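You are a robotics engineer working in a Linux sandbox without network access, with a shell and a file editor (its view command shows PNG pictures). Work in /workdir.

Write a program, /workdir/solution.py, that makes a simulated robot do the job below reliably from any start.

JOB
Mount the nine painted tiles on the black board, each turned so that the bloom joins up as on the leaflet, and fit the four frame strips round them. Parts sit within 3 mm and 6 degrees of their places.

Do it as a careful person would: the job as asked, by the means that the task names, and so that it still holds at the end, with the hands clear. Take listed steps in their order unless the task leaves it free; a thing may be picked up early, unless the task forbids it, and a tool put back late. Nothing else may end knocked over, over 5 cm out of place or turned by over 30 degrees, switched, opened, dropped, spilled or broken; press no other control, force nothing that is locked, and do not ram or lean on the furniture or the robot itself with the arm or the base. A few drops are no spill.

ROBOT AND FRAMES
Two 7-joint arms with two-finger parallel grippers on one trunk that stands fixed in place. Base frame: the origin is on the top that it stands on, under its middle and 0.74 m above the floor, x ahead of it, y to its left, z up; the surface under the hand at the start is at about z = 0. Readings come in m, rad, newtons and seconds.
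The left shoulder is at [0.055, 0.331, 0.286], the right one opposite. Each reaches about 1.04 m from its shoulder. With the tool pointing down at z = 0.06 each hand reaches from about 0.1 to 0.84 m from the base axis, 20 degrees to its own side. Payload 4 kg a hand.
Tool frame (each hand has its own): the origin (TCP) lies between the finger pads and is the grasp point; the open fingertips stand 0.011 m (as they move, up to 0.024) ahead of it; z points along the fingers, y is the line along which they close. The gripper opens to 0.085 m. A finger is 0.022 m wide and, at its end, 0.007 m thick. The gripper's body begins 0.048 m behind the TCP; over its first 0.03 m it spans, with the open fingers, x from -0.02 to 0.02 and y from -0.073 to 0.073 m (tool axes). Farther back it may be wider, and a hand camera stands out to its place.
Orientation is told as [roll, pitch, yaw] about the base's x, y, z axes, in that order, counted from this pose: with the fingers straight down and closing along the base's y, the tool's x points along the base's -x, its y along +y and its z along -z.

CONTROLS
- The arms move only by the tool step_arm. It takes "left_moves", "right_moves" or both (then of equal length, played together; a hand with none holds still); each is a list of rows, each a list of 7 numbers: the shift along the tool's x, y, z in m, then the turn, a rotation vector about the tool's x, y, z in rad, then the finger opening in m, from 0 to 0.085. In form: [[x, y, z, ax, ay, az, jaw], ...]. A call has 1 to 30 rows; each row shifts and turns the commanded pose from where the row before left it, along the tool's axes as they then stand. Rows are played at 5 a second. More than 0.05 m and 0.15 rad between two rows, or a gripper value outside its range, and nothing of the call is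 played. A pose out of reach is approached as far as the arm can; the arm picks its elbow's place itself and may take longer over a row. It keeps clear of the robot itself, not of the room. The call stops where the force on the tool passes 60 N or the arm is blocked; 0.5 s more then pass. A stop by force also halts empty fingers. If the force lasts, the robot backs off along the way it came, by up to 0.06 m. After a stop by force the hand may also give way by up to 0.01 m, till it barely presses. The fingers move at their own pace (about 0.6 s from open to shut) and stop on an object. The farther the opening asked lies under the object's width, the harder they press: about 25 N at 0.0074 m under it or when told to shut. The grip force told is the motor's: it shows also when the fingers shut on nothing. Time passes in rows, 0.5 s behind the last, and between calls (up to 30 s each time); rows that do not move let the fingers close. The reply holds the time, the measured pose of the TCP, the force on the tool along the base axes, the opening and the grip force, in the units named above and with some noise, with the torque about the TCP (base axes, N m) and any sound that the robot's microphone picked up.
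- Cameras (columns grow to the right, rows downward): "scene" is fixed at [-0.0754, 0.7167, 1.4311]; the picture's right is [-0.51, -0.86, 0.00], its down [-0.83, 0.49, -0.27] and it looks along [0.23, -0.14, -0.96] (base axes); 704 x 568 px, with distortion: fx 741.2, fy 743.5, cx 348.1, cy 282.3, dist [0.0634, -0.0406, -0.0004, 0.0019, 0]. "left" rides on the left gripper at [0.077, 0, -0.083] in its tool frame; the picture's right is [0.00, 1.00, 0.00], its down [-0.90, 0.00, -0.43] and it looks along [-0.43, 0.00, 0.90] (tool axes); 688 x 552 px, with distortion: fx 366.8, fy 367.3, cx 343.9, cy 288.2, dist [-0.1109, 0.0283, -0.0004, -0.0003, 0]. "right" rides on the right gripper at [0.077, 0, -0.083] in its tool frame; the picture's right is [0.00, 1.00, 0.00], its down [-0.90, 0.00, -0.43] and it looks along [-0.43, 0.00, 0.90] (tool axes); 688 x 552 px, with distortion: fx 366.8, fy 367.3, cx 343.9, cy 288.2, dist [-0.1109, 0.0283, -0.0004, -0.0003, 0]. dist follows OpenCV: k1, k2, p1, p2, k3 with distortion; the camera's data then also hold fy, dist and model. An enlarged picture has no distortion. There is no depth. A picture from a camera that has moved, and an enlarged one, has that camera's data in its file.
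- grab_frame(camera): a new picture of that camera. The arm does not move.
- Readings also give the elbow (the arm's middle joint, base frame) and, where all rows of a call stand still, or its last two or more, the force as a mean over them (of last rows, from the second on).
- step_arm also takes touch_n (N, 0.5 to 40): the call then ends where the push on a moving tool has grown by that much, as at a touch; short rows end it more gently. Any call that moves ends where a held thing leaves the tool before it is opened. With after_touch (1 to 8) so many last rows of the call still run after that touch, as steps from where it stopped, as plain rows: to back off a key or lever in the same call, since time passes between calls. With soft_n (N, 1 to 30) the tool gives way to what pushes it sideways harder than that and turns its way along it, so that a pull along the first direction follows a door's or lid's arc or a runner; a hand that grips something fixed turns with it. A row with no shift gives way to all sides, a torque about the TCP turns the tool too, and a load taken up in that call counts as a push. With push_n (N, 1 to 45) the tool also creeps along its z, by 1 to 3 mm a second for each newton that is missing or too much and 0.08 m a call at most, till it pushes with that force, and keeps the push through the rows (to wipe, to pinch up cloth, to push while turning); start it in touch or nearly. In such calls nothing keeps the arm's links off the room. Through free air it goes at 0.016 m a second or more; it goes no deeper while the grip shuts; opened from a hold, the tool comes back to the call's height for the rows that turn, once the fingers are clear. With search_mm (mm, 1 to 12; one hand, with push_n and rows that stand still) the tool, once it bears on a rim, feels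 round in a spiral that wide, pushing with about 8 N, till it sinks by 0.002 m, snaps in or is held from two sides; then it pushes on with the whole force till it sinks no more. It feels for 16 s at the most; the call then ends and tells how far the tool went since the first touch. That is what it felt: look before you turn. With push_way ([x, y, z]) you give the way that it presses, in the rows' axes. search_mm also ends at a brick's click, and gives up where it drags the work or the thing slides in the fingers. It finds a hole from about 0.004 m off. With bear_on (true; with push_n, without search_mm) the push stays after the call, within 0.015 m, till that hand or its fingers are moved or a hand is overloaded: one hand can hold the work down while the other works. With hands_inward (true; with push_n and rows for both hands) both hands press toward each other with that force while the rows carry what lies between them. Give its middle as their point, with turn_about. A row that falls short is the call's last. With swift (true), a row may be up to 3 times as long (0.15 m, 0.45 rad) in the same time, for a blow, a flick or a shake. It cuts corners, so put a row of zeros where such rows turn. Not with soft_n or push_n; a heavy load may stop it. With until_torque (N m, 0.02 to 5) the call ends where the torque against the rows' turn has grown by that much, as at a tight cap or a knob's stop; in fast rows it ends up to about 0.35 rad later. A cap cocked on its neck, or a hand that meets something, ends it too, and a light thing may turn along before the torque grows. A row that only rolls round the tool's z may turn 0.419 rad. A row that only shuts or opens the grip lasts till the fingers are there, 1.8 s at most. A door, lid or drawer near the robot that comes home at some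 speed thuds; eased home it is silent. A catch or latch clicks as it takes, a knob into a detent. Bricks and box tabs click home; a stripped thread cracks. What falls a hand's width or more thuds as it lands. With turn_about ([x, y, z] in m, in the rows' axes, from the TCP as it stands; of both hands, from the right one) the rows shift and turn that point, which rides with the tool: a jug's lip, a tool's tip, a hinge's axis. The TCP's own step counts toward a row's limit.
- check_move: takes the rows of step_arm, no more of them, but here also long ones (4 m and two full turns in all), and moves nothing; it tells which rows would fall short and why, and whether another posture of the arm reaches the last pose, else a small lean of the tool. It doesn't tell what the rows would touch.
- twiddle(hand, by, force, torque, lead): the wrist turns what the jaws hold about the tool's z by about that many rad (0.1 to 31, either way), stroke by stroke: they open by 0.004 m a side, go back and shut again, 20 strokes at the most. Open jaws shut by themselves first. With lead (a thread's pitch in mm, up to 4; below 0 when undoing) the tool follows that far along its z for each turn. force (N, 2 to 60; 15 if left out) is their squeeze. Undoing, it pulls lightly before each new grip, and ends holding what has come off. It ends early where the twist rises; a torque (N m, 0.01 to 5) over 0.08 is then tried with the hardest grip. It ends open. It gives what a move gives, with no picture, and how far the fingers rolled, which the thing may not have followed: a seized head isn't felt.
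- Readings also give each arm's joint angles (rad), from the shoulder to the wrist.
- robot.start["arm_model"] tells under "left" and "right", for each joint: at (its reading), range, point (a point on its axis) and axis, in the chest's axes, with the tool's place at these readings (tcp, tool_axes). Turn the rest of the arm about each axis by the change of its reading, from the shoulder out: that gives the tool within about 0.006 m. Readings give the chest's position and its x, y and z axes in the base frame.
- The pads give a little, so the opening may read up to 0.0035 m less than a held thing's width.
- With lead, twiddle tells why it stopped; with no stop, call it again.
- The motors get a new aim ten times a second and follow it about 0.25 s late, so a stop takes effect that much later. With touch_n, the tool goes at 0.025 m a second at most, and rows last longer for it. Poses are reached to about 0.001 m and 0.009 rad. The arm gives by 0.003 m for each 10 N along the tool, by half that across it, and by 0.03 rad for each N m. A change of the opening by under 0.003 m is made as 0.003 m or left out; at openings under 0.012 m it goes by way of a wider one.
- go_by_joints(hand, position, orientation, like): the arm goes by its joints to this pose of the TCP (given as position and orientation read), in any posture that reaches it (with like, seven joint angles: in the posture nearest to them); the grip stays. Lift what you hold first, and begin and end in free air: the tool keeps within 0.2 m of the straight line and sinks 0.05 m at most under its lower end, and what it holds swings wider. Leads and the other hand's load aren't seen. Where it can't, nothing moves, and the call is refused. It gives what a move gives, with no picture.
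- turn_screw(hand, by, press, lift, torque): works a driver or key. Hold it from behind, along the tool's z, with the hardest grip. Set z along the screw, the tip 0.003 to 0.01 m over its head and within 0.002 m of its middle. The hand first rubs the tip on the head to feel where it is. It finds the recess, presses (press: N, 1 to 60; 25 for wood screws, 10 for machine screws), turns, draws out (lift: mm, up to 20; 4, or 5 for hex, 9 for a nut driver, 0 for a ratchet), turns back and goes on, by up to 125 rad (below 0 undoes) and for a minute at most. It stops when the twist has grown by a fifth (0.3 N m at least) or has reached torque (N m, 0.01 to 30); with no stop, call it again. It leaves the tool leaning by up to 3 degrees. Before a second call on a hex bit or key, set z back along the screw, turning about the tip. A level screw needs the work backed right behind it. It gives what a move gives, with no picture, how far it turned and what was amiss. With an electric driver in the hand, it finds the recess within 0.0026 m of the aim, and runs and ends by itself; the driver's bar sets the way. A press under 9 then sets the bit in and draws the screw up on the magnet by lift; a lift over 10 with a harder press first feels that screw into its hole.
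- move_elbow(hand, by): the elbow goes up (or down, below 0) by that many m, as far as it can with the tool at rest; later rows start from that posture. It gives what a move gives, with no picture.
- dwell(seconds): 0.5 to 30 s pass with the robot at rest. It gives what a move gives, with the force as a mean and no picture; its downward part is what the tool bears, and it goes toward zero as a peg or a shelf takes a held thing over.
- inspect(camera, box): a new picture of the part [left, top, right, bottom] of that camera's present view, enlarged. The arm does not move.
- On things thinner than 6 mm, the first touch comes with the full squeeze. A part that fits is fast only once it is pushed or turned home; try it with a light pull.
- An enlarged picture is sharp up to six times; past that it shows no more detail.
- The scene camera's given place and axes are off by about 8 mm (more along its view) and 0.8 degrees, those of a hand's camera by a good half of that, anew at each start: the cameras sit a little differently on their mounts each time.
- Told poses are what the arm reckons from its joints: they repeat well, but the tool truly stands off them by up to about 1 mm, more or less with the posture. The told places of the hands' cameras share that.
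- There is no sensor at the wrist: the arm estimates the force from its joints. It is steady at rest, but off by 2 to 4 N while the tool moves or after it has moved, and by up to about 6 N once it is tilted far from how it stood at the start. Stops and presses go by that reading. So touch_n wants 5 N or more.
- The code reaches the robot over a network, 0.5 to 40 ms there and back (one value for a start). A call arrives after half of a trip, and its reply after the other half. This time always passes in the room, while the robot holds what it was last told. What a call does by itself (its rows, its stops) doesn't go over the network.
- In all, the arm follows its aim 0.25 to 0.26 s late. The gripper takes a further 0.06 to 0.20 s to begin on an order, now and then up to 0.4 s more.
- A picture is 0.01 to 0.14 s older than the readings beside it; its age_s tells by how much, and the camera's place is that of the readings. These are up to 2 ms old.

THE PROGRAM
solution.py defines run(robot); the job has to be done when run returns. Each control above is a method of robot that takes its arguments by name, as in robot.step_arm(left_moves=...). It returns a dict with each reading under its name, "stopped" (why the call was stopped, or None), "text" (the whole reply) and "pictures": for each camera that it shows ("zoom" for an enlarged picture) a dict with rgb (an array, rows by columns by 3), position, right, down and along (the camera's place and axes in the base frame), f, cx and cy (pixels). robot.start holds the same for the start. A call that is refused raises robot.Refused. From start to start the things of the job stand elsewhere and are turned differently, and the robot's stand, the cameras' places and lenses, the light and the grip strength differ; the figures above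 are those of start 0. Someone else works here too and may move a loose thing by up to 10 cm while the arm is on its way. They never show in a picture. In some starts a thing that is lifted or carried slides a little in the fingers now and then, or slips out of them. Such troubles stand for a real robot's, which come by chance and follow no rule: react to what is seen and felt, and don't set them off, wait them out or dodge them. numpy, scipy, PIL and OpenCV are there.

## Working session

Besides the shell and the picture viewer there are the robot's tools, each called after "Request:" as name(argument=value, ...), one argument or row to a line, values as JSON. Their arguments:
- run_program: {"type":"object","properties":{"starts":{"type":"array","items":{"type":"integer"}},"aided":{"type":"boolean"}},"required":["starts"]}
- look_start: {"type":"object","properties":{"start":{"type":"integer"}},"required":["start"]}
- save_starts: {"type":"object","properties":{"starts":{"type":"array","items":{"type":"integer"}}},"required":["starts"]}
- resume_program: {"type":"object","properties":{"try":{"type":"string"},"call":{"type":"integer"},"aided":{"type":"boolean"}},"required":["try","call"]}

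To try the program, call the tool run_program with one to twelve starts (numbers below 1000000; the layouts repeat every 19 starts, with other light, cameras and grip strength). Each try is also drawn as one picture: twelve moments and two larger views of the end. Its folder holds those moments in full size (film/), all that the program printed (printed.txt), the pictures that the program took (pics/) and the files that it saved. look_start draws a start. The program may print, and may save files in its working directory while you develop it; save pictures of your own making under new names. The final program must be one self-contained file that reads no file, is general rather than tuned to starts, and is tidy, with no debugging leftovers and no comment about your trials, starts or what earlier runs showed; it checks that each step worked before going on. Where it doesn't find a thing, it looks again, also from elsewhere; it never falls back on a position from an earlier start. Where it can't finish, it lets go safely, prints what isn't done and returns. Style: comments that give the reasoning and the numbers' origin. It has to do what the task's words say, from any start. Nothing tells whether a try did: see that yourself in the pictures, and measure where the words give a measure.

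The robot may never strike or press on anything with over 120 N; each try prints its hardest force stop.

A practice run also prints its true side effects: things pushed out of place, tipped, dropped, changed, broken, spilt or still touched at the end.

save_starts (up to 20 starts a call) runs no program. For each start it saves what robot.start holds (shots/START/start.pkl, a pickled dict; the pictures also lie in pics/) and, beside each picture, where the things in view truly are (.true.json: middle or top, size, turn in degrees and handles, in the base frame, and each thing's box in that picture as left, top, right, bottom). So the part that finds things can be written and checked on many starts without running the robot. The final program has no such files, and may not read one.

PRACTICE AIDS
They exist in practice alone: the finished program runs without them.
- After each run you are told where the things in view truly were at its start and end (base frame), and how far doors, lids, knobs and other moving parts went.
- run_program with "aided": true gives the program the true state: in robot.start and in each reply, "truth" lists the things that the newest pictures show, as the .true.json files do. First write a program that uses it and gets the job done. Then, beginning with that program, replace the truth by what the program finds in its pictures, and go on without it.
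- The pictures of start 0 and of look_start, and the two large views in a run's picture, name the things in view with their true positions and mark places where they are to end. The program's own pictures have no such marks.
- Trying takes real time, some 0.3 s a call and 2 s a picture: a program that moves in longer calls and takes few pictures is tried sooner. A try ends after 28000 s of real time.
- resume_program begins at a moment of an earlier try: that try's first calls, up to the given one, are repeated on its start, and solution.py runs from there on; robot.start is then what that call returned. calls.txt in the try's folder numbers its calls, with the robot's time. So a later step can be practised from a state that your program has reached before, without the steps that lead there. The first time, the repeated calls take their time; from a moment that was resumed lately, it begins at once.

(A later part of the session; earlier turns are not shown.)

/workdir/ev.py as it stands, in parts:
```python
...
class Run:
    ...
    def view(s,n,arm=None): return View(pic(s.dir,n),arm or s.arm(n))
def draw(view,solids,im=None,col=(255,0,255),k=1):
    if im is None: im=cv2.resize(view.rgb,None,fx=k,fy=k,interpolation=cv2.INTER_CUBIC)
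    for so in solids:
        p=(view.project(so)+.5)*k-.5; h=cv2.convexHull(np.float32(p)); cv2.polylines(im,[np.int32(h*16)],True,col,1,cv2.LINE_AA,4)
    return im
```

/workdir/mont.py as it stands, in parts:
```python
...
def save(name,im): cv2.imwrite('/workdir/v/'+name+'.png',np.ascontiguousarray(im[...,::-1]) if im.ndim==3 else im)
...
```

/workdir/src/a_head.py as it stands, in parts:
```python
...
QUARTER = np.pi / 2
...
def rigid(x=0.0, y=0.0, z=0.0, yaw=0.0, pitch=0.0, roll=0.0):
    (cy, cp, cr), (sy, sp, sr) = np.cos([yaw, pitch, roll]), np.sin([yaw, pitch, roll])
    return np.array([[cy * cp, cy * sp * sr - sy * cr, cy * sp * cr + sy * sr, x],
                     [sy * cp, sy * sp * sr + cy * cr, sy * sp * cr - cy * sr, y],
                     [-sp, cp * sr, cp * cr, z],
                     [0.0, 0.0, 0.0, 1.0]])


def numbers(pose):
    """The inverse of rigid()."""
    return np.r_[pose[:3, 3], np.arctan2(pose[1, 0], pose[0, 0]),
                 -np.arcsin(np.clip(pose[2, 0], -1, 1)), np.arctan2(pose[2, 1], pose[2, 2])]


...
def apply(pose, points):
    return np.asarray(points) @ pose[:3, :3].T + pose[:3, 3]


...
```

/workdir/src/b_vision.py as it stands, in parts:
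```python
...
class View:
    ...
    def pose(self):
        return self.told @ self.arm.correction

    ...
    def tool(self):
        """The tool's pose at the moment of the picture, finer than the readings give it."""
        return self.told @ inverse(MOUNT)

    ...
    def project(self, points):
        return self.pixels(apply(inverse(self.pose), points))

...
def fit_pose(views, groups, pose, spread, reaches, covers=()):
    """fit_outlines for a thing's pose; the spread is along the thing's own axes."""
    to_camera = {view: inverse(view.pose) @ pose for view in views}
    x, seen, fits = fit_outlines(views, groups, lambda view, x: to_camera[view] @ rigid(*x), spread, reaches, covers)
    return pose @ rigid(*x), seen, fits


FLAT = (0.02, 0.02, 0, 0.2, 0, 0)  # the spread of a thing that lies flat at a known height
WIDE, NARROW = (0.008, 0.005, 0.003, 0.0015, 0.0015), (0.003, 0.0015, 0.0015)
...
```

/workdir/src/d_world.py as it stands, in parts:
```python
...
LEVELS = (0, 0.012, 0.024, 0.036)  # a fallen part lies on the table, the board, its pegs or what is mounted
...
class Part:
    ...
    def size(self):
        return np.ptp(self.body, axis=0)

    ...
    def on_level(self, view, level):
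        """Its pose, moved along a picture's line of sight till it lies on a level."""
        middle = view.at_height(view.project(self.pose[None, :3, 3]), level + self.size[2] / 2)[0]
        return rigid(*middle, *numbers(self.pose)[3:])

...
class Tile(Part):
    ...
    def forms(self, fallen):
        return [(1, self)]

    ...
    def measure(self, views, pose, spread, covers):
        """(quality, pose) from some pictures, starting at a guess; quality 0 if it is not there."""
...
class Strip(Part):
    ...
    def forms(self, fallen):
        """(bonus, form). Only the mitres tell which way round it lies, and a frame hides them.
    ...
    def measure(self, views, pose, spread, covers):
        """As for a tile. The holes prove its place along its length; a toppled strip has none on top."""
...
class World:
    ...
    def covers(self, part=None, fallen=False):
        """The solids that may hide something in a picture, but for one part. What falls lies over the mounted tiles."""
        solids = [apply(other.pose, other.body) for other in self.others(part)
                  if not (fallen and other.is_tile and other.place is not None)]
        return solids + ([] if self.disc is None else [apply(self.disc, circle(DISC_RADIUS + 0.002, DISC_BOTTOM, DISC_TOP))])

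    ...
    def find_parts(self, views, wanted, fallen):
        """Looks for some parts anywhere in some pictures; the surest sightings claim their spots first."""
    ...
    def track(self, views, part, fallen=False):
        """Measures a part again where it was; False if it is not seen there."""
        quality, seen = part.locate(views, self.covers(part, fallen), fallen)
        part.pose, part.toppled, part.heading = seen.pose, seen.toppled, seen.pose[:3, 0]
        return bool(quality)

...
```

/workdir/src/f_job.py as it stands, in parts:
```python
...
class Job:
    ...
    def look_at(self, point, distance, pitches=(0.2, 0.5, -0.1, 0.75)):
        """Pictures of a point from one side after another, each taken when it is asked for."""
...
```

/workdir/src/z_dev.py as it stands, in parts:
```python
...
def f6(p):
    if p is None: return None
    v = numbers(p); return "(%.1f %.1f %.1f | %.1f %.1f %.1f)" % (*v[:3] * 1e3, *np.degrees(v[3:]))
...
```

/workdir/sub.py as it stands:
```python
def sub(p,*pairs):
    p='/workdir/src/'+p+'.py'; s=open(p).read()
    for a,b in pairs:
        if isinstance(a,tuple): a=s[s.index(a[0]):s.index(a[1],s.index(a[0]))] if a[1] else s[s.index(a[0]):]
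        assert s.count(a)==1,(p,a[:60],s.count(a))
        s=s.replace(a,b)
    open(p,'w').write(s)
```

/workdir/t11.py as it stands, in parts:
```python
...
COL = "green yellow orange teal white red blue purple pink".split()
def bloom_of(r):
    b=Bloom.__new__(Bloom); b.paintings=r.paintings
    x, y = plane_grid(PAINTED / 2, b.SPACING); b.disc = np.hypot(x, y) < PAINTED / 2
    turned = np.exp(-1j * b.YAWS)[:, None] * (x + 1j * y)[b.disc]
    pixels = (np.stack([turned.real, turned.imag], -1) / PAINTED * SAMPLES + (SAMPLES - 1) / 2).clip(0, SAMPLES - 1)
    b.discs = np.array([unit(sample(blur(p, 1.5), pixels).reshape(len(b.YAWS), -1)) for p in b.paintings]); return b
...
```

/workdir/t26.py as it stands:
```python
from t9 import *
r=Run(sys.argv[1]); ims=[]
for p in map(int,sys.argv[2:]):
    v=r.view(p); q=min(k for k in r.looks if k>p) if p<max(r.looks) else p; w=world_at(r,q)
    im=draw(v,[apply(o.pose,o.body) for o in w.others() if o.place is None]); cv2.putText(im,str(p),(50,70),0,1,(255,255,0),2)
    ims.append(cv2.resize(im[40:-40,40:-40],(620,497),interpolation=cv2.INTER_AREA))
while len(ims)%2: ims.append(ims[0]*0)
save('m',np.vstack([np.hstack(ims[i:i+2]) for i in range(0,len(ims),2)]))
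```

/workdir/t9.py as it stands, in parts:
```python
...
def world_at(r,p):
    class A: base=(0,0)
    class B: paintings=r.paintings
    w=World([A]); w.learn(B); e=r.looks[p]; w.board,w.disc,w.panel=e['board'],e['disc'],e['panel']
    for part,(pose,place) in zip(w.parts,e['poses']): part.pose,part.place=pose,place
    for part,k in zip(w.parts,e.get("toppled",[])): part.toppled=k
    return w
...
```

```bash
cd /workdir && cat > dr.sh <<'E'
#!/bin/bash
# drop/recovery summary; runs of failed sightings are folded
for d in "$@"; do echo == $d; grep -E "FLIP|DROP|found|sighted|PLAN|TROUBLE|board False|FEEL|check:|Error|END|SEAT.*False" $d/dev.txt | awk '/PLAN/{f=1} f' | sed 's/^\[\([0-9]*\) p\([0-9]*\) [0-9]*s\]/\1 p\2/; s/ lift \[0. 0.\]//; s/-0\.0 /0 /g; s/ 0\.0/ 0/g; s/TROUBLE in follow the \([a-z]*\) arm did not arrive: stopped.*left the tool.*/SLIP \1/' | grep -v "induced" | awk '/sighted.*None/{n++; next} n{print "   (" n " views without a sighting)"; n=0} /PLAN/ && !/None/ && prev ~ /PLAN/ && prev !~ /None/ {prev=$0; next} {print; prev=$0}' | cut -c1-${W:-135}; done
E
./dr.sh runs/028_start248 | head -70; ./dr.sh runs/028_start245 | head -110
```

```text
== runs/028_start248
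100 p28 PLAN green True right (0.0 0 19.8 | 0 0 0) 070 0 (393.0 -68.4 23.2 | -89.1 0 0)
118 p30 INDUCED DROP green part (400.3 242.5 61.0 | 154.0 0 0)
122 p31 sighted green 0 (384.9 252.1 25.1 | 148.7 30.9 -0.7) true(384 252 22 | 149 t31)
135 p35 found3d green True 0 (384.2 252.5 22.5 | 148.8 30.4 -0.6) true(384 252 22 | 149 t31) m0.94
135 p35   SEAT green False []
139 p36 PLAN green True right (0.0 0 19.8 | 180.0 0 0) 070 0 (392.9 -68.4 23.2 | -89.1 0 0)
178 p43 INDUCED DROP yellow part (278.1 61.4 61.0 | 108.4 0 0)
182 p44 sighted yellow 0 (281.8 61.3 29.9 | 107.1 -3.4 0.4) true(282 60 30 | 107 t0)
194 p48 found3d yellow True 0 (281.6 60.9 31.1 | 107.0 -1.6 1.7) true(282 60 30 | 107 t0) m0.85
194 p48   SEAT yellow False []
198 p49 PLAN yellow True right (0.0 0 19.8 | 180.0 0 0) 070 0 (394.3 -134.8 23.2 | -89.1 0 0)
207 p50 SLIP right
211 p51 sighted yellow 0 (277.5 60.0 30.0 | 101.8 3.4 -6.8) true(277 60 30 | 102 t0)
223 p55 found3d yellow True 0 (276.6 60.9 31.6 | 101.8 -1.8 -1.5) true(277 60 30 | 102 t0) m0.86
223 p55   SEAT yellow False []
227 p56 PLAN yellow True right (0.0 0 19.8 | 90.0 0 0) 070 0 (394.2 -134.4 23.2 | -89.1 0 0)
342 p77 TROUBLE in carry_out the jaws did not close on the tile for row 2, column 3
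346 p78 sighted red 0 (194.3 72.1 8.9 | -69.0 0.8 0.7) true(193 71 10 | -69 t0)
359 p82 found3d red True 0 (194.2 71.4 10.0 | -69.0 -0.3 -0.6) true(193 71 10 | -69 t0) m0.97
359 p82   SEAT red False []
363 p83 PLAN blue True left (0.0 0 19.8 | 90.0 0 0) 070 0 (261.3 -71.4 23.2 | -89.2 0 0)
388 p87   FEEL stopped in row 2 (left hand): it sank and bears again, or is held from two sides; the commanded pose is now the measured
395 p89 PLAN purple True left (0.0 0 19.8 | 0 0 0) 070 0 (262.6 -137.6 23.2 | -89.2 0 0)
536 p115 INDUCED DROP strip2 board (302.3 -252.6 62.0 | 135.1 0 0)
540 p116 sighted strip2 0 (306.7 -255.0 45.0 | 104.7 0.5 -0.5) true(306 -257 46 | 105 t0)
563 p120 found3d strip2 True 0 (306.4 -255.3 45.9 | 104.7 0.6 -1.2) true(306 -257 46 | 105 t0) [433, 96]/[509, 107]
563 p120   SEAT strip2 False []
567 p121 PLAN strip2 True left (0.0 0 24.5 | 0 0 0) 036 2 (215.5 -138.5 24.2 | 90.9 0 0)
614 p128 INDUCED DROP strip3 part (330.7 -78.4 62.0 | -3.0 0 -57.3)
618 p129 sighted strip3 0 (332.1 -81.3 45.1 | -2.4 1.0 -0.1) true(332 -82 45 | -2 t1)
631 p133 found3d strip3 True 0 (332.0 -80.8 45.4 | -2.3 0.8 1.1) true(332 -82 45 | -2 t1) [487, 160]/[583, 160]
631 p133   SEAT strip3 False []
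635 p134 PLAN strip3 True right (0.0 0 24.5 | 0 0 0) 036 1 (326.3 -22.5 24.2 | 0.9 0 0)
644 p135 SLIP right
648 p136 sighted strip3 0 (333.4 -75.5 46.0 | -2.2 1.4 0.1) true(333 -77 45 | -2 t1)
662 p140 found3d strip3 True 0 (333.4 -75.5 45.4 | -2.2 0.4 0.6) true(333 -77 45 | -2 t1) [479, 160]/[589, 160]
662 p140   SEAT strip3 False []
666 p141 PLAN strip3 True right (0.0 0 24.5 | 0 0 0) 036 1 (326.4 -22.3 24.2 | 0.9 0 0)
704 p148 INDUCED DROP strip4 part (195.0 -132.6 62.0 | -177.4 0 0)
708 p149 sighted strip4 0 (175.7 -150.3 39.7 | -178.6 13.9 -0.8) true(175 -152 39 | -179 t14)
727 p153 found3d strip4 False 0 (175.7 -150.3 39.7 | -178.6 13.9 -0.8) true(214 -139 24 | 91 t0) [112, 28]/[635, 160]
736 p154 sighted strip4 0 (159.5 -201.2 35.8 | -172.5 11.9 1.0) true(159 -202 36 | -172 t12)
757 p158 found3d strip4 True 0 (159.5 -201.2 35.4 | -172.4 11.9 0) true(159 -202 36 | -172 t12) [423, 126]/[587, 128]
757 p158   SEAT strip4 False []
761 p159 PLAN strip4 True left (0.0 0 24.5 | 0 0 0) 036 0 (440.9 -135.0 24.2 | -89.1 0 0)
792 p165 END {'t_check_move': 34, 't_step_arm': 349, 't_grab_frame': 113, 't_inspect': 1}
== runs/028_start245
105 p28 PLAN green True right (0.0 0 19.8 | 0 0 0) 070 0 (470.8 55.3 22.7 | -96.5 0 0)
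123 p30 INDUCED DROP green board (401.0 24.0 61.0 | -147.3 0 0)
127 p31 sighted green 0 (402.6 24.1 30.9 | -148.1 0.2 -0.1) true(401 25 31 | -148 t0)
140 p35 found3d green True 0 (402.5 23.8 29.9 | -148.1 0.1 0.8) true(401 25 31 | -148 t0) m0.97
140 p35   SEAT green False []
144 p36 PLAN green True right (0.0 0 19.8 | 90.0 0 0) 070 0 (470.9 55.1 22.7 | -96.5 0 0)
186 p43 INDUCED DROP yellow board (438.9 121.6 61.0 | 1.5 0 0)
190 p44 sighted yellow 2 (430.1 166.1 12.1 | 169.0 1.1 -0.3) true(431 167 10 | -11 t180)
202 p48 found3d yellow True 2 (430.1 166.7 9.6 | 169.1 -0.3 0.9) true(431 167 10 | -11 t180) [231, 120]/[232, 120]
202 p48   SEAT yellow False []
206 p49 PLAN orange True left (0.0 0 19.8 | 0 0 0) 070 0 (454.9 -75.7 22.7 | -96.6 0 0)
308 p69 PLAN blue True None
314 p69 PLAN purple True left (0.0 0 19.8 | 90.0 0 0) 070 0 (332.5 4.6 22.7 | -96.5 0 0)
362 p79 PLAN yellow True left (0 -16.0 20.2 | 90.0 -38.4 0) 070 None (408.9 194.5 26.0 | 147.6 0 -90.0)
384 p83 PLAN yellow True left (16.0 0 20.2 | 180.0 -38.4 0) 070 None (408.9 194.5 10.0 | 57.6 -90.0 0)
393 p84 SLIP left
   (8 views without a sighting)
427 p93 sighted yellow 1 (427.0 201.9 30.3 | 61.2 0.7 -0.4) true(426 205 26 | -28 t90)
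440 p97 found3d yellow True 1 (427.0 202.0 30.2 | 61.2 0.7 -0.4) true(426 205 26 | -28 t90) [40, 20]/[43, 20]
440 p97   SEAT yellow False []
444 p98 PLAN yellow True right (0.0 0 35.8 | 180.0 0 0) 070 None (287.9 194.5 26.0 | -3.3 0 0)
465 p102 PLAN blue True None
466 p102 PLAN yellow True right (20.2 0 16.0 | 0 51.6 0) 070 None (287.9 194.5 10.0 | -3.3 -90.0 0)
491 p107 sighted yellow 0 (287.4 194.5 9.5 | -93.1 -2.5 -1.9) true(287 195 10 | -93 t0)
504 p111 found3d yellow True 0 (287.4 194.9 10.0 | -93.1 -2.0 -1.4) true(287 195 10 | -93 t0) m0.96
504 p111   SEAT yellow False []
505 p111 PLAN yellow True right (0.0 0 19.8 | 0 0 0) 070 0 (463.5 -10.2 22.7 | -96.5 0 0)
528 p116 PLAN blue True None
531 p116 PLAN blue False left (0 -10.0 19.9 | -90.0 28.6 0) 070 None (166.9 243.6 10.0 | 98.6 0 0)
545 p118 SLIP left
549 p119 sighted blue 0 (221.4 203.1 10.5 | 98.8 0.6 -1.7) true(221 205 10 | 99 t0)
569 p123 found3d blue True 0 (221.2 203.2 9.5 | 98.8 0.5 -0.8) true(221 205 10 | 99 t0) m0.97
569 p123   SEAT blue False []
573 p124 PLAN blue True right (0.0 0 19.8 | 0 0 0) 070 0 (340.0 70.2 22.7 | -96.5 0 0)
611 p131 INDUCED DROP strip1 board (356.2 -2.2 62.0 | -6.0 0 0)
615 p132 sighted strip1 0 (356.1 -1.8 43.3 | -6.0 -1.2 0.1) true(356 -1 44 | -6 t0)
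628 p136 found3d strip1 True 0 (356.4 -1.6 44.4 | -6.0 -0.6 0.4) true(356 -1 44 | -6 t0) [445, 160]/[677, 160]
628 p136   SEAT strip1 False []
632 p137 PLAN strip1 True right (0.0 0 24.5 | 180.0 0 0) 036 2 (285.4 9.8 23.7 | 83.5 0 0)
673 p145 INDUCED DROP strip2 part (311.3 31.9 62.0 | 23.9 0 0)
677 p146 sighted strip2 0 (307.9 37.7 46.0 | 18.6 0.4 0.2) true(307 38 46 | 19 t1)
690 p150 found3d strip2 True 0 (307.7 37.7 46.0 | 18.6 0.3 1.1) true(307 38 46 | 19 t1) [450, 160]/[609, 160]
690 p150   SEAT strip2 False []
694 p151 PLAN strip2 True right (0.0 0 24.5 | 0 0 0) 036 1 (410.4 109.2 23.7 | -6.5 0 0)
734 p158 INDUCED DROP strip3 part (311.1 27.8 62.0 | -169.2 0 0)
738 p159 sighted strip3 0 (311.6 28.1 46.4 | -169.4 -0.4 0.2) true(311 29 46 | -169 t1)
751 p163 found3d strip3 True 0 (311.5 28.2 46.6 | -169.4 -0.4 -0.9) true(311 29 46 | -169 t1) [449, 160]/[620, 160]
751 p163   SEAT strip3 False []
755 p164 PLAN strip3 True right (0.0 0 24.5 | 180.0 0 0) 036 3 (384.6 -114.8 23.7 | 173.4 0 0)
767 p166 SLIP right
771 p167 sighted strip3 1 (330.6 19.1 41.9 | -178.9 1.2 1.5) true(331 19 43 | -178 t90)
784 p171 found3d strip3 True 1 (331.4 18.8 43.2 | -178.4 -0.5 0.4) true(331 19 43 | -178 t90) [536, 0]/[609, 160]
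784 p171   SEAT strip3 False []
788 p172 PLAN strip3 True right (0.0 0 28.3 | 0 0 0) 040 None (336.3 169.9 9.0 | -178.4 0 0)
812 p177 sighted strip3 -1 (337.9 169.2 27.3 | -178.2 -1.6 -0.2) true(336 170 9 | -178 t90)
825 p181 found3d strip3 True 1 (335.7 169.2 10.1 | -178.2 0.5 -0.4) true(336 170 9 | -178 t90) [600, 0]/[635, 160]
825 p181   SEAT strip3 False []
826 p181 PLAN strip4 True right (0.0 0 24.5 | 0 0 0) 036 3 (385.0 -114.7 23.7 | 173.5 0 0)
841 p183 INDUCED DROP strip4 board (363.3 -88.5 62.0 | 145.3 0 0)
845 p184 sighted strip4 -1 (356.1 -129.8 44.0 | 135.0 -13.5 1.2) true(344 -121 34 | 135 t161)
858 p188 found3d strip4 True 1 (352.2 -128.7 31.7 | 135.3 -12.0 -6.3) true(344 -121 34 | 135 t161) [493, 6]/[560, 119]
858 p188   SEAT strip4 False []
862 p189 PLAN strip4 True right (0.0 0 28.3 | 180.0 0 0) 040 None (312.1 -173.8 9.0 | 156.8 0 0)
886 p194 sighted strip4 0 (302.2 -169.0 10.4 | -22.8 -0.6 0.1) true(302 -168 11 | 157 t180)
900 p198 found3d strip4 True 0 (302.1 -168.8 10.9 | -22.8 -0.1 0.8) true(302 -168 11 | 157 t180) [583, 160]/[655, 160]
900 p198   SEAT strip4 False []
901 p198 PLAN strip4 True right (0.0 0 24.5 | 180.0 0 0) 036 3 (385.1 -114.6 23.7 | 173.4 0 0)
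915 p200 INDUCED DROP strip4 part (412.1 -25.4 62.0 | -11.7 0 0)
919 p201 sighted strip4 0 (411.5 -26.4 43.8 | -11.6 1.4 -0.0) true(411 -26 44 | 168 t180)
932 p205 found3d strip4 True 0 (411.5 -26.5 44.4 | -11.5 0.5 -0.1) true(411 -26 44 | 168 t180) [478, 160]/[625, 160]
932 p205   SEAT strip4 False []
936 p206 PLAN strip4 True right (0.0 0 24.5 | 0 0 0) 036 3 (384.9 -114.8 23.7 | 173.4 0 0)
950 p208 INDUCED DROP strip4 part (365.4 150.0 62.0 | 23.0 0 0)
954 p209 sighted strip4 1 (343.1 244.9 6.6 | 19.2 -2.1 1.3) true(341 242 9 | -160 t90)
968 p213 found3d strip4 True -1 (341.2 241.3 9.6 | 19.9 0.1 3.1) true(341 242 9 | -160 t90) [592, 0]/[657, 160]
968 p213   SEAT strip4 False []
977 p214 PLAN strip3 True left (0.0 0 28.3 | 0 0 0) 040 None (166.9 120.8 14.2 | -156.7 0 -56.0)
1006 p219 sighted strip3 0 (170.1 112.5 10.8 | -156.5 0.1 2.1) true(171 113 11 | -157 t0)
1025 p223 found3d strip3 True 0 (170.4 112.7 11.2 | -156.5 -0.1 1.0) true(171 113 11 | -157 t0) [335, 51]/[665, 160]
1025 p223   SEAT strip3 False []
1026 p223 PLAN strip3 True right (0.0 0 24.5 | 0 0 0) 036 3 (385.0 -114.7 23.7 | 173.5 0 0)
1052 p228 PLAN strip4 True left (0.0 0 28.3 | 0 0 0) 040 None (360.5 268.1 14.2 | 41.4 0 56.0)
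1078 p233 sighted strip4 0 (364.5 261.7 10.2 | 40.8 -0.2 -0.1) true(365 262 11 | -139 t180)
1091 p237 found3d strip4 True 0 (364.7 261.7 10.9 | 40.8 0.1 -0.4) true(365 262 11 | -139 t180) [548, 160]/[637, 160]
1091 p237   SEAT strip4 False []
1092 p237 PLAN strip4 True left (0.0 0 24.5 | 0 0 0) 036 0 (510.2 -15.2 23.7 | -96.5 0 0)
1109 p239 INDUCED DROP strip4 part (453.7 33.5 62.0 | -16.0 0 -57.3)
1115 p240 sighted strip4 -1 (449.0 23.7 50.6 | -6.5 0.7 1.7) true(449 23 40 | 174 t118)
1127 p244 found3d strip4 False -1 (449.0 23.7 50.6 | -6.5 0.7 1.7) true(449 23 40 | 174 t118) [255, 0]/[623, 160]
1130 p245 sighted strip4 -1 (449.0 21.4 55.8 | -6.4 0 -1.7) true(449 23 40 | 174 t118)
1143 p249 found3d strip4 False -1 (449.0 21.4 55.8 | -6.4 0 -1.7) true(449 23 40 | 174 t118) [274, 0]/[618, 160]
1146 p250 sighted strip4 1 (448.0 22.6 35.8 | -6.4 -1.0 -0.3) true(449 23 40 | 174 t118)
1159 p254 found3d strip4 False 1 (448.0 22.6 35.8 | -6.4 -1.0 -0.3) true(449 23 40 | 174 t118) [322, 0]/[650, 160]
   (1 views without a sighting)
1170 p256 sighted strip4 -1 (454.0 22.5 42.9 | -6.5 0 0.8) true(449 23 40 | 174 t118)
1182 p260 found3d strip4 False -1 (454.0 22.5 42.9 | -6.5 0 0.8) true(449 23 40 | 174 t118) [345, 0]/[654, 160]
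   (1 views without a sighting)
1189 p262 sighted strip4 -1 (451.8 22.8 40.9 | -6.3 -1.6 4.3) true(449 23 40 | 174 t118)
1202 p266 found3d strip4 False -1 (451.8 22.8 40.9 | -6.3 -1.6 4.3) true(449 23 40 | 174 t118) [436, 0]/[670, 160]
   (1 views without a sighting)
1209 p268 sighted strip4 1 (448.1 28.6 33.4 | -6.4 -0.4 0) true(449 23 40 | 174 t118)
1221 p272 found3d strip4 False 1 (448.1 28.6 33.4 | -6.4 -0.4 0) true(449 23 40 | 174 t118) [218, 8]/[659, 160]
1224 p273 sighted strip4 -1 (448.9 24.9 52.3 | -5.9 -4.1 0.9) true(449 23 40 | 174 t118)
1237 p277 found3d strip4 False -1 (448.9 24.9 52.3 | -5.9 -4.1 0.9) true(449 23 40 | 174 t118) [325, 0]/[626, 160]
1240 p278 sighted strip4 1 (446.2 21.1 46.4 | -5.8 2.4 -1.5) true(449 23 40 | 174 t118)
1253 p282 found3d strip4 False 1 (446.2 21.1 46.4 | -5.8 2.4 -1.5) true(449 23 40 | 174 t118) [300, 0]/[641, 160]
1256 p283 sighted strip4 -1 (475.4 0 12.2 | -6.6 0.1 -0.3) true(449 23 40 | 174 t118)
1268 p287 found3d strip4 False -1 (475.4 0 12.2 | -6.6 0.1 -0.3) true(449 23 40 | 174 t118) [289, 0]/[678, 160]
1277 p288 sighted strip4 1 (455.4 36.9 23.6 | -7.1 -1.0 0.4) true(449 23 40 | 174 t118)
```

```bash
cd /workdir && grep -E " p(8[3-8]) " runs/028_start248/dev.txt | cut -c1-170; python3 t26.py 028_start245 240 241 242 243
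```

```text
[362 p83 311s]   board True (328.2 -136.4 0.2 | -89.2 -0.0 0.0) true(328 -137 18 | -89 t0) [212, 69, 154]/[219, 88, 160]
[363 p83 312s] PLAN blue True left (0.0 0.0 19.8 | 90.0 -0.0 0.0) 0.070 0 (261.3 -71.4 23.2 | -89.2 -0.0 0.0) lift [0. 0.]
[366 p84 314s]   track blue True 0 (308.7 241.1 10.0 | 162.2 -0.0 0.0) true(307 242 10 | 162 t0) m0.97
[366 p84 314s]   track pink False 0 (369.6 335.2 10.0 | 35.7 -0.0 0.0) true(370 334 10 | 35 t0) m0.97
[371 p84 316s]   lower 0.0 -0.3 0.5|5 -3 0 > -0.4 -0.2 -0.2|5 -3 0 
[374 p85 318s]   inhand (309.8 239.6 56.6 | 162.5 0.3 1.3) true(308 241 57 | 162 t0) g (1.3 -0.4 20.7 | 90.0 1.2 -0.3) m0.96
[380 p86 323s]   inhand (263.8 -71.1 57.7 | -88.8 0.1 0.3) true(261 -72 59 | -89 t2) g (1.3 -0.8 21.3 | 90.0 1.6 -0.4) m0.97
[380 p86 324s]   board True (328.4 -136.5 0.2 | -89.2 -0.0 0.0) true(328 -137 18 | -89 t0) [27, 66, 86]/[55, 85, 105]
[386 p86 326s]   lower 0.4 0.0 -0.2|-1 -5 1 > 1.0 0.1 4.2|-1 -5 1 touch
[387 p87 327s]   inhand (262.2 -71.2 28.7 | -89.3 0.2 -0.2) true(260 -73 30 | -89 t2) g (1.3 -0.7 20.9 | 90.1 1.1 -0.5) m0.97
[388 p87 329s]   stopped: stopped in row 2 (left hand): it sank and bears again, or is held from two  [[2.3, 0.1, 3.9]]
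[388 p87 329s]   FEEL stopped in row 2 (left hand): it sank and bears again, or is held from two sides; the commanded pose is now the measured one
[390 p88 330s]   inhand (262.4 -70.9 24.3 | -88.9 0.3 2.0) true(260 -72 26 | -89 t0) g (1.3 -0.6 21.3 | 90.1 2.6 -0.4) m0.97
```

View /workdir/v/m.png

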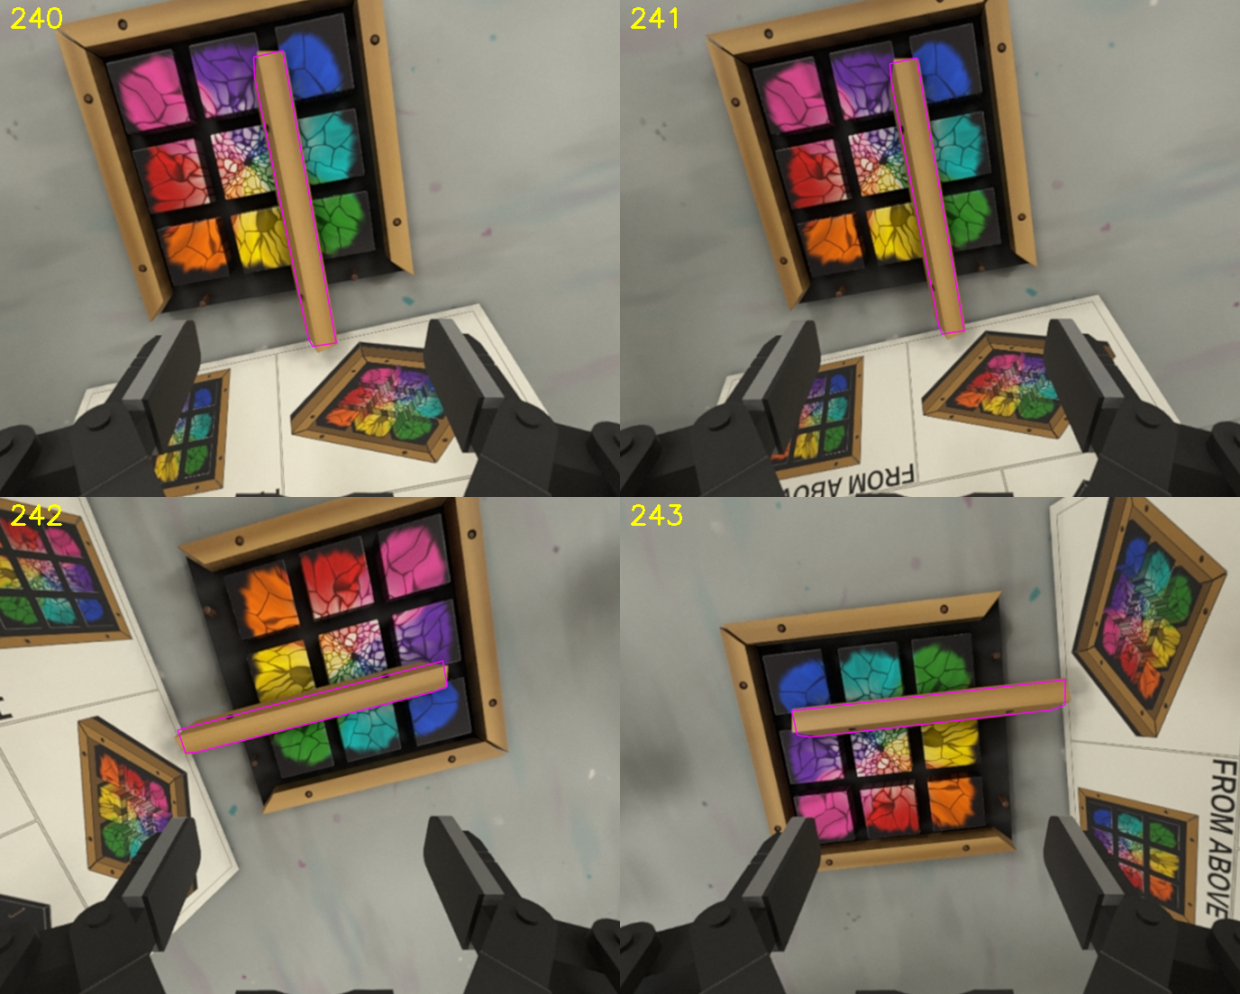

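```bash
cd /workdir && python3 - <<'E'
from sub import sub
sub('d_world',
('''form.measure(views, start, form.leaning if fallen else FLAT, covers)''','''form.measure(views, start, FREE if fallen else FLAT, covers)'''),
('''    leaning = (0.02, 0.02, 0.02, 0.2, 0.2, 0.2)
''',''),
('''    leaning = (0.02, 0.02, 0.02, 0.2, 0.2, 0.03)
''',''))
sub('b_vision',
('''FLAT = (0.02, 0.02, 0, 0.2, 0, 0)  # the spread of a thing that lies flat at a known height
''','''FLAT = (0.02, 0.02, 0, 0.2, 0, 0)  # the spread of a thing that lies flat at a known height
FREE = (0.02, 0.02, 0.02, 0.2, 0.2, 0.2)
'''))
E
cat > t27.py <<'E'
# re-run recorded hunts (sighting + joint fit) against truth
from t9 import *
from t11 import bloom_of,COL
only=os.environ.get('K','')
for key in sys.argv[1:]:
    r=Run(key); b=bloom_of(r); last=None; n=0
    for line in open(r.dir+'/dev.txt'):
        m=re.match(r'\[\d+ p(\d+) \d+s\] (sighted|found3d) (\w+) (.*)',line)
        if not m: continue
        p=int(m[1])
        if m[2]=='sighted': last=p; continue
        if only not in m[3]: continue
        n=n+1 if 'False' in m[4] else 0
        if n>int(os.environ.get('N',4)): continue
        w=world_at(r,last); w.bloom=b; k=COL.index(m[3]) if m[3] in COL else 8+int(m[3][-1]); part=w.parts[k]
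        part.heading=next((e['poses'][k][0][:3,0] for e in r.ev[::-1] if e['p']<=last and e['poses'] and e['poses'][k][0] is not None),(0,0,0))
        views=[r.view(q) for q in range(last,p+1)]; t0=time.time()
        w.find_parts(views[:1],[part],True); t1=time.time(); first=f6(part.pose)
        ok=part.pose is not None and w.track(views,part,True)
        if part.pose is None: print(p,m[3],'no sighting'); continue
        T=[t for q in range(last,p+1) for t in r.looks[q]['truth'] or [] if (m[3]+' bloom' if k<9 else 'strip') in t['name']]
        t=min(T[::-1],key=lambda t:np.linalg.norm(part.pose[:3,3]-t['centre']))
        up=part.pose@(rigid(roll=part.toppled*QUARTER) if k>8 else rigid(pitch=part.toppled*QUARTER))
        print(p,m[3],ok,part.toppled,'err',np.round((part.pose[:3,3]-t['centre'])*1e3).astype(int),'rp',np.round(np.degrees(numbers(part.pose)[4:])),'tilt %.0f true %d'%(np.degrees(np.arccos(min(1,up[2,2]))),t['tilt']),'%.0fs %.0fs'%(t1-t0,time.time()-t1),flush=True)
E
(K=strip python3 t27.py 028_start248 > /tmp/a.txt 2>&1 &) ; K=strip N=9 python3 t27.py 028_start245; cat /tmp/a.txt
```

```text
136 strip1 True 0 err [ 0 -1  0] rp [-1.  1.] tilt 1 true 0 3s 2s
150 strip2 True 0 err [1 0 0] rp [0. 2.] tilt 2 true 1 3s 2s
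163 strip3 True 0 err [ 0 -1  1] rp [-0. -1.] tilt 1 true 1 3s 2s
171 strip3 True 1 err [0 0 0] rp [-0.  0.] tilt 90 true 90 3s 2s
181 strip3 True 1 err [ 0 -1  1] rp [ 1. -1.] tilt 89 true 90 3s 2s
188 strip4 True 0 err [1 0 0] rp [12. 15.] tilt 19 true 161 2s 2s
198 strip4 True 0 err [ 0 -1  0] rp [-0.  1.] tilt 1 true 180 2s 2s
205 strip4 True 0 err [ 1 -1  0] rp [ 0. -0.] tilt 0 true 180 2s 1s
213 strip4 True -1 err [ 0 -1  6] rp [ 0. 10.] tilt 80 true 90 2s 2s
223 strip3 True 0 err [-1  0  0] rp [-0.  1.] tilt 1 true 0 1s 1s
237 strip4 True 0 err [0 0 0] rp [0. 0.] tilt 0 true 180 2s 1s
244 strip4 True 0 err [0 0 0] rp [-0. 59.] tilt 59 true 118 2s 2s
249 strip4 True 1 err [-1  0  0] rp [ -0. -31.] tilt 59 true 118 2s 1s
254 strip4 True 0 err [0 0 0] rp [-0. 59.] tilt 59 true 118 2s 2s
260 strip4 True 0 err [ 1 -1  1] rp [-0. 59.] tilt 59 true 118 2s 2s
266 strip4 True 0 err [ 1 -1  0] rp [-0. 59.] tilt 59 true 118 2s 3s
272 strip4 True -1 err [ 1 -1  1] rp [-0. 50.] tilt 40 true 118 2s 2s
277 strip4 True 0 err [ 0 -1  0] rp [-1. 58.] tilt 58 true 118 2s 3s
282 strip4 True 1 err [ 1 -1  1] rp [ -0. -31.] tilt 59 true 118 2s 4s
287 strip4 True 0 err [ 1 -1  1] rp [-0. 60.] tilt 60 true 118 2s 2s
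120 strip2 True 0 err [0 2 0] rp [ 1. -1.] tilt 1 true 0 2s 2s
133 strip3 True 0 err [0 1 1] rp [1. 2.] tilt 2 true 1 3s 2s
140 strip3 True 0 err [0 2 0] rp [0. 1.] tilt 1 true 1 2s 2s
153 strip4 False 0 err [1 2 1] rp [14. -1.] tilt 14 true 14 2s 2s
158 strip4 True 0 err [ 0  1 -1] rp [12. -1.] tilt 12 true 12 2s 2s
```

```bash
cd /workdir && cat > t28.py <<'E'
from t9 import *
from t11 import bloom_of,COL
key,last,p,k=sys.argv[1],*map(int,sys.argv[2:5])
r=Run(key); w=world_at(r,last); w.bloom=bloom_of(r); part=w.parts[k]
part.heading=next((e['poses'][k][0][:3,0] for e in r.ev[::-1] if e['p']<=last and e['poses'] and e['poses'][k][0] is not None),(0,0,0))
views=[r.view(q) for q in range(last,p+1)]; w.find_parts(views[:1],[part],True); print(part.toppled,f6(part.pose))
_f=fit_outlines
def fit_outlines(*a,**k):
    global F; o=_f(*a,**k); F=o[2].tolist(),o[1].tolist(); return o
for bonus,form in part.forms(True):
    for level in LEVELS:
        q,pose=form.measure(views,form.on_level(views[0],level),FREE,w.covers(part,True)); print(form.toppled,level,q,f6(pose),F)
print([round(np.degrees(np.arccos((v.pose[2,3]-pose[2,3])/np.linalg.norm(v.pose[:3,3]-pose[:3,3])))) for v in views])
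ims=[]
for v in views[:4]:
    im=draw(v,[apply(part.pose,part.body)],k=1); ims.append(cv2.resize(v.rgb[40:-40,40:-40],(620,497),interpolation=cv2.INTER_AREA))
save('m',np.vstack([np.hstack(ims[i:i+2]) for i in range(0,len(ims),2)]))
E
python3 t28.py 028_start245 209 213 12
```

```text
-1 (339.5 242.4 10.1 | 19.7 -0.5 12.9)Traceback (most recent call last):
  File "/workdir/t28.py", line 12, in <module>
    q,pose=form.measure(views,form.on_level(views[0],level),FREE,w.covers(part,True)); print(form.toppled,level,q,f6(pose),F)
                                                                                                                           ^
NameError: name 'F' is not defined. Did you mean: 'f'?
```

```bash
cd /workdir && sed -i 's/^for bonus,form/import ev; ev.fit_outlines=fit_outlines\nfor bonus,form/' t28.py && python3 t28.py 028_start245 209 213 12
```

```text
-1 (339.5 242.4 10.1 | 19.7 -0.5 12.9)
0 0 0 (342.3 241.8 16.5 | 19.9 0.0 13.3) ([511, 0], [664, 160])
0 0.012 0 (342.6 241.9 16.5 | 19.9 0.0 13.3) ([509, 0], [664, 160])
0 0.024 0 (342.6 241.9 16.5 | 19.9 0.0 13.3) ([510, 0], [664, 160])
0 0.036 0 (339.7 238.9 22.6 | 19.9 -0.2 29.8) ([388, 0], [688, 160])
0 0 0 (342.2 241.9 16.3 | -160.1 0.0 -13.3) ([497, 0], [655, 160])
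0 0.012 0 (342.2 241.9 16.3 | -160.1 0.0 -13.3) ([497, 0], [655, 160])
0 0.024 0 (342.2 241.9 16.3 | -160.1 0.0 -13.3) ([498, 0], [655, 160])
0 0.036 0 (339.4 238.8 22.4 | -160.1 0.1 -31.3) ([387, 0], [659, 160])
1 0 0 (342.3 241.7 14.5 | 19.9 -0.0 10.6) ([507, 0], [686, 160])
1 0.012 0 (342.3 241.7 14.5 | 19.9 -0.0 10.6) ([507, 0], [686, 160])
1 0.024 0 (339.4 239.2 21.0 | 19.8 -0.2 23.2) ([381, 0], [687, 160])
1 0.036 0 (341.4 238.7 17.5 | 19.9 -0.1 40.4) ([393, 0], [689, 160])
-1 0 536 (341.1 241.3 14.6 | 19.9 -0.0 10.4) ([536, 0], [659, 160])
-1 0.012 538 (341.2 241.3 14.6 | 19.9 0.0 10.4) ([538, 0], [659, 160])
-1 0.024 531 (339.5 240.7 15.5 | 19.9 -0.1 11.5) ([531, 0], [663, 160])
-1 0.036 0 (338.0 236.9 18.8 | 19.9 -0.1 34.1) ([398, 0], [666, 160])
[19, 22, 22, 7, 7]
```

```bash
cd /workdir && python3 - <<'E'
from sub import sub
sub('d_world',
('''        for _ in range(3):
            pose, seen, fits = fit_pose(views, outlines, pose, spread, WIDE, covers)
''','''        if len(views) == 1:  # which hardly tells the roll
            spread = (*spread[:5], min(spread[5], 0.03))
        for _ in range(3):
            pose, seen, fits = fit_pose(views, outlines, pose, spread, WIDE, covers)
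'''),
('''                if pose[2, 3] > form.size[2] / 2 - 0.006:  # not sunk into the table
''','''                if pose[2, 3] > form.size[2] / 2 - 0.006 and pose[2, 2] > 0.65:  # not sunk, nor rolled into another form
'''))
sub('f_job',
('self.look_at(part.pose[:3, 3], 0.28), 4)','self.look_at(part.pose[:3, 3], 0.28, (0, 0.2, 0.5, 0.75)), 4)'))
E
(python3 t27.py 028_start248 > /tmp/a.txt 2>&1 &) ; N=9 python3 t27.py 028_start245; cat /tmp/a.txt
```

```text
35 green True 0 err [ 2 -1  0] rp [-0.  1.] tilt 1 true 0 2s 2s
48 yellow True 2 err [-1  0  0] rp [-0.  1.] tilt 179 true 180 4s 1s
97 yellow True 1 err [ 1 -3  4] rp [ 1. -0.] tilt 91 true 90 3s 0s
111 yellow True 0 err [1 0 0] rp [-1.  0.] tilt 1 true 0 4s 2s
123 blue True 0 err [ 0 -2  0] rp [ 2. -0.] tilt 2 true 0 1s 2s
136 strip1 True 0 err [ 0 -1  0] rp [-1.  1.] tilt 1 true 0 3s 2s
150 strip2 True 0 err [1 0 0] rp [0. 1.] tilt 1 true 1 3s 2s
163 strip3 True 0 err [ 0 -1  1] rp [-0. -1.] tilt 1 true 1 3s 2s
171 strip3 True 1 err [0 0 0] rp [-0.  0.] tilt 90 true 90 3s 2s
181 strip3 True 1 err [ 0 -1  1] rp [ 1. -1.] tilt 89 true 90 2s 2s
188 strip4 True 0 err [1 0 0] rp [12. 15.] tilt 19 true 161 3s 3s
198 strip4 True 0 err [ 0 -1  0] rp [-0.  1.] tilt 1 true 180 3s 2s
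205 strip4 True 0 err [ 1 -1  0] rp [ 0. -0.] tilt 0 true 180 2s 1s
213 strip4 True -1 err [ 0 -1  6] rp [ 0. 10.] tilt 80 true 90 1s 2s
223 strip3 True 0 err [-1  0  0] rp [-0.  1.] tilt 1 true 0 2s 2s
237 strip4 True 0 err [0 0 0] rp [0. 0.] tilt 0 true 180 3s 2s
244 strip4 True 0 err [-1  0  0] rp [-1. 49.] tilt 49 true 118 2s 2s
249 strip4 True 1 err [-1  0  0] rp [ -0. -30.] tilt 60 true 118 2s 2s
254 strip4 False 1 err [-1  0 -4] rp [-1. -0.] tilt 90 true 118 2s 2s
260 strip4 True -1 err [ 2 -1  3] rp [-1. 43.] tilt 47 true 118 2s 2s
266 strip4 True -1 err [ 1 -1  2] rp [-1. 48.] tilt 42 true 118 2s 2s
272 strip4 False 1 err [-1  6 -7] rp [-0.  0.] tilt 90 true 118 2s 2s
277 strip4 False -1 err [ 0  2 12] rp [-4.  1.] tilt 89 true 118 2s 2s
282 strip4 True 1 err [ 1 -1  1] rp [  0. -30.] tilt 60 true 118 3s 2s
287 strip4 True 1 err [ 0 -1  1] rp [ -0. -29.] tilt 61 true 118 2s 3s
35 green True 0 err [0 0 0] rp [30. -1.] tilt 30 true 31 1s 2s
48 yellow True 0 err [0 1 1] rp [-2.  2.] tilt 2 true 0 4s 2s
55 yellow True 0 err [0 1 2] rp [-2. -1.] tilt 2 true 0 3s 2s
82 red True 0 err [1 1 0] rp [ 1. -0.] tilt 1 true 0 3s 2s
120 strip2 True 0 err [0 2 0] rp [ 1. -1.] tilt 1 true 0 2s 2s
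133 strip3 True 0 err [0 1 0] rp [1. 1.] tilt 2 true 1 3s 2s
140 strip3 True 0 err [0 2 0] rp [0. 1.] tilt 1 true 1 2s 2s
153 strip4 False 0 err [1 2 1] rp [14. -1.] tilt 14 true 14 2s 2s
158 strip4 True 0 err [ 0  1 -1] rp [12. -1.] tilt 12 true 12 2s 2s
```

```bash
cd /workdir && cat >> t28.py <<'E'
S=[]
for sp in ((.02,.02,.02,.2,.2,.001),FREE):
    q,pose=part.measure(views,rigid(*part.on_level(views[0],0)[:3,3],numbers(part.pose)[3]),sp,w.covers(part,True)); print(q,f6(pose),F); S.append(pose)
ims=[]
for v in views:
    k=4; im=draw(v,[apply(S[0],part.body)],k=k,col=(0,255,0)); im=draw(v,[apply(S[1],part.body)],im=im,k=k)
    row=[]
    for x in (-.11,0,.11):
        c=((v.project(apply(S[0],[(x,0,0)]))[0]+.5)*k).astype(int); row.append(cv2.getRectSubPix(im,(220,220),c.astype(float).tolist()))
    ims.append(np.vstack(row))
save('m',np.hstack(ims))
E
python3 t28.py 028_start245 209 213 12 | tail -4
```

```text
-1 0.036 0 (343.1 238.9 18.4 | 19.9 -0.0 35.7) ([395, 0], [663, 160])
[19, 23, 22, 7, 6]
551 (345.8 242.5 10.7 | 19.9 -0.1 -0.0) ([551, 0], [666, 160])
0 (345.5 242.9 14.5 | 19.9 -0.0 10.5) ([500, 0], [685, 160])
```

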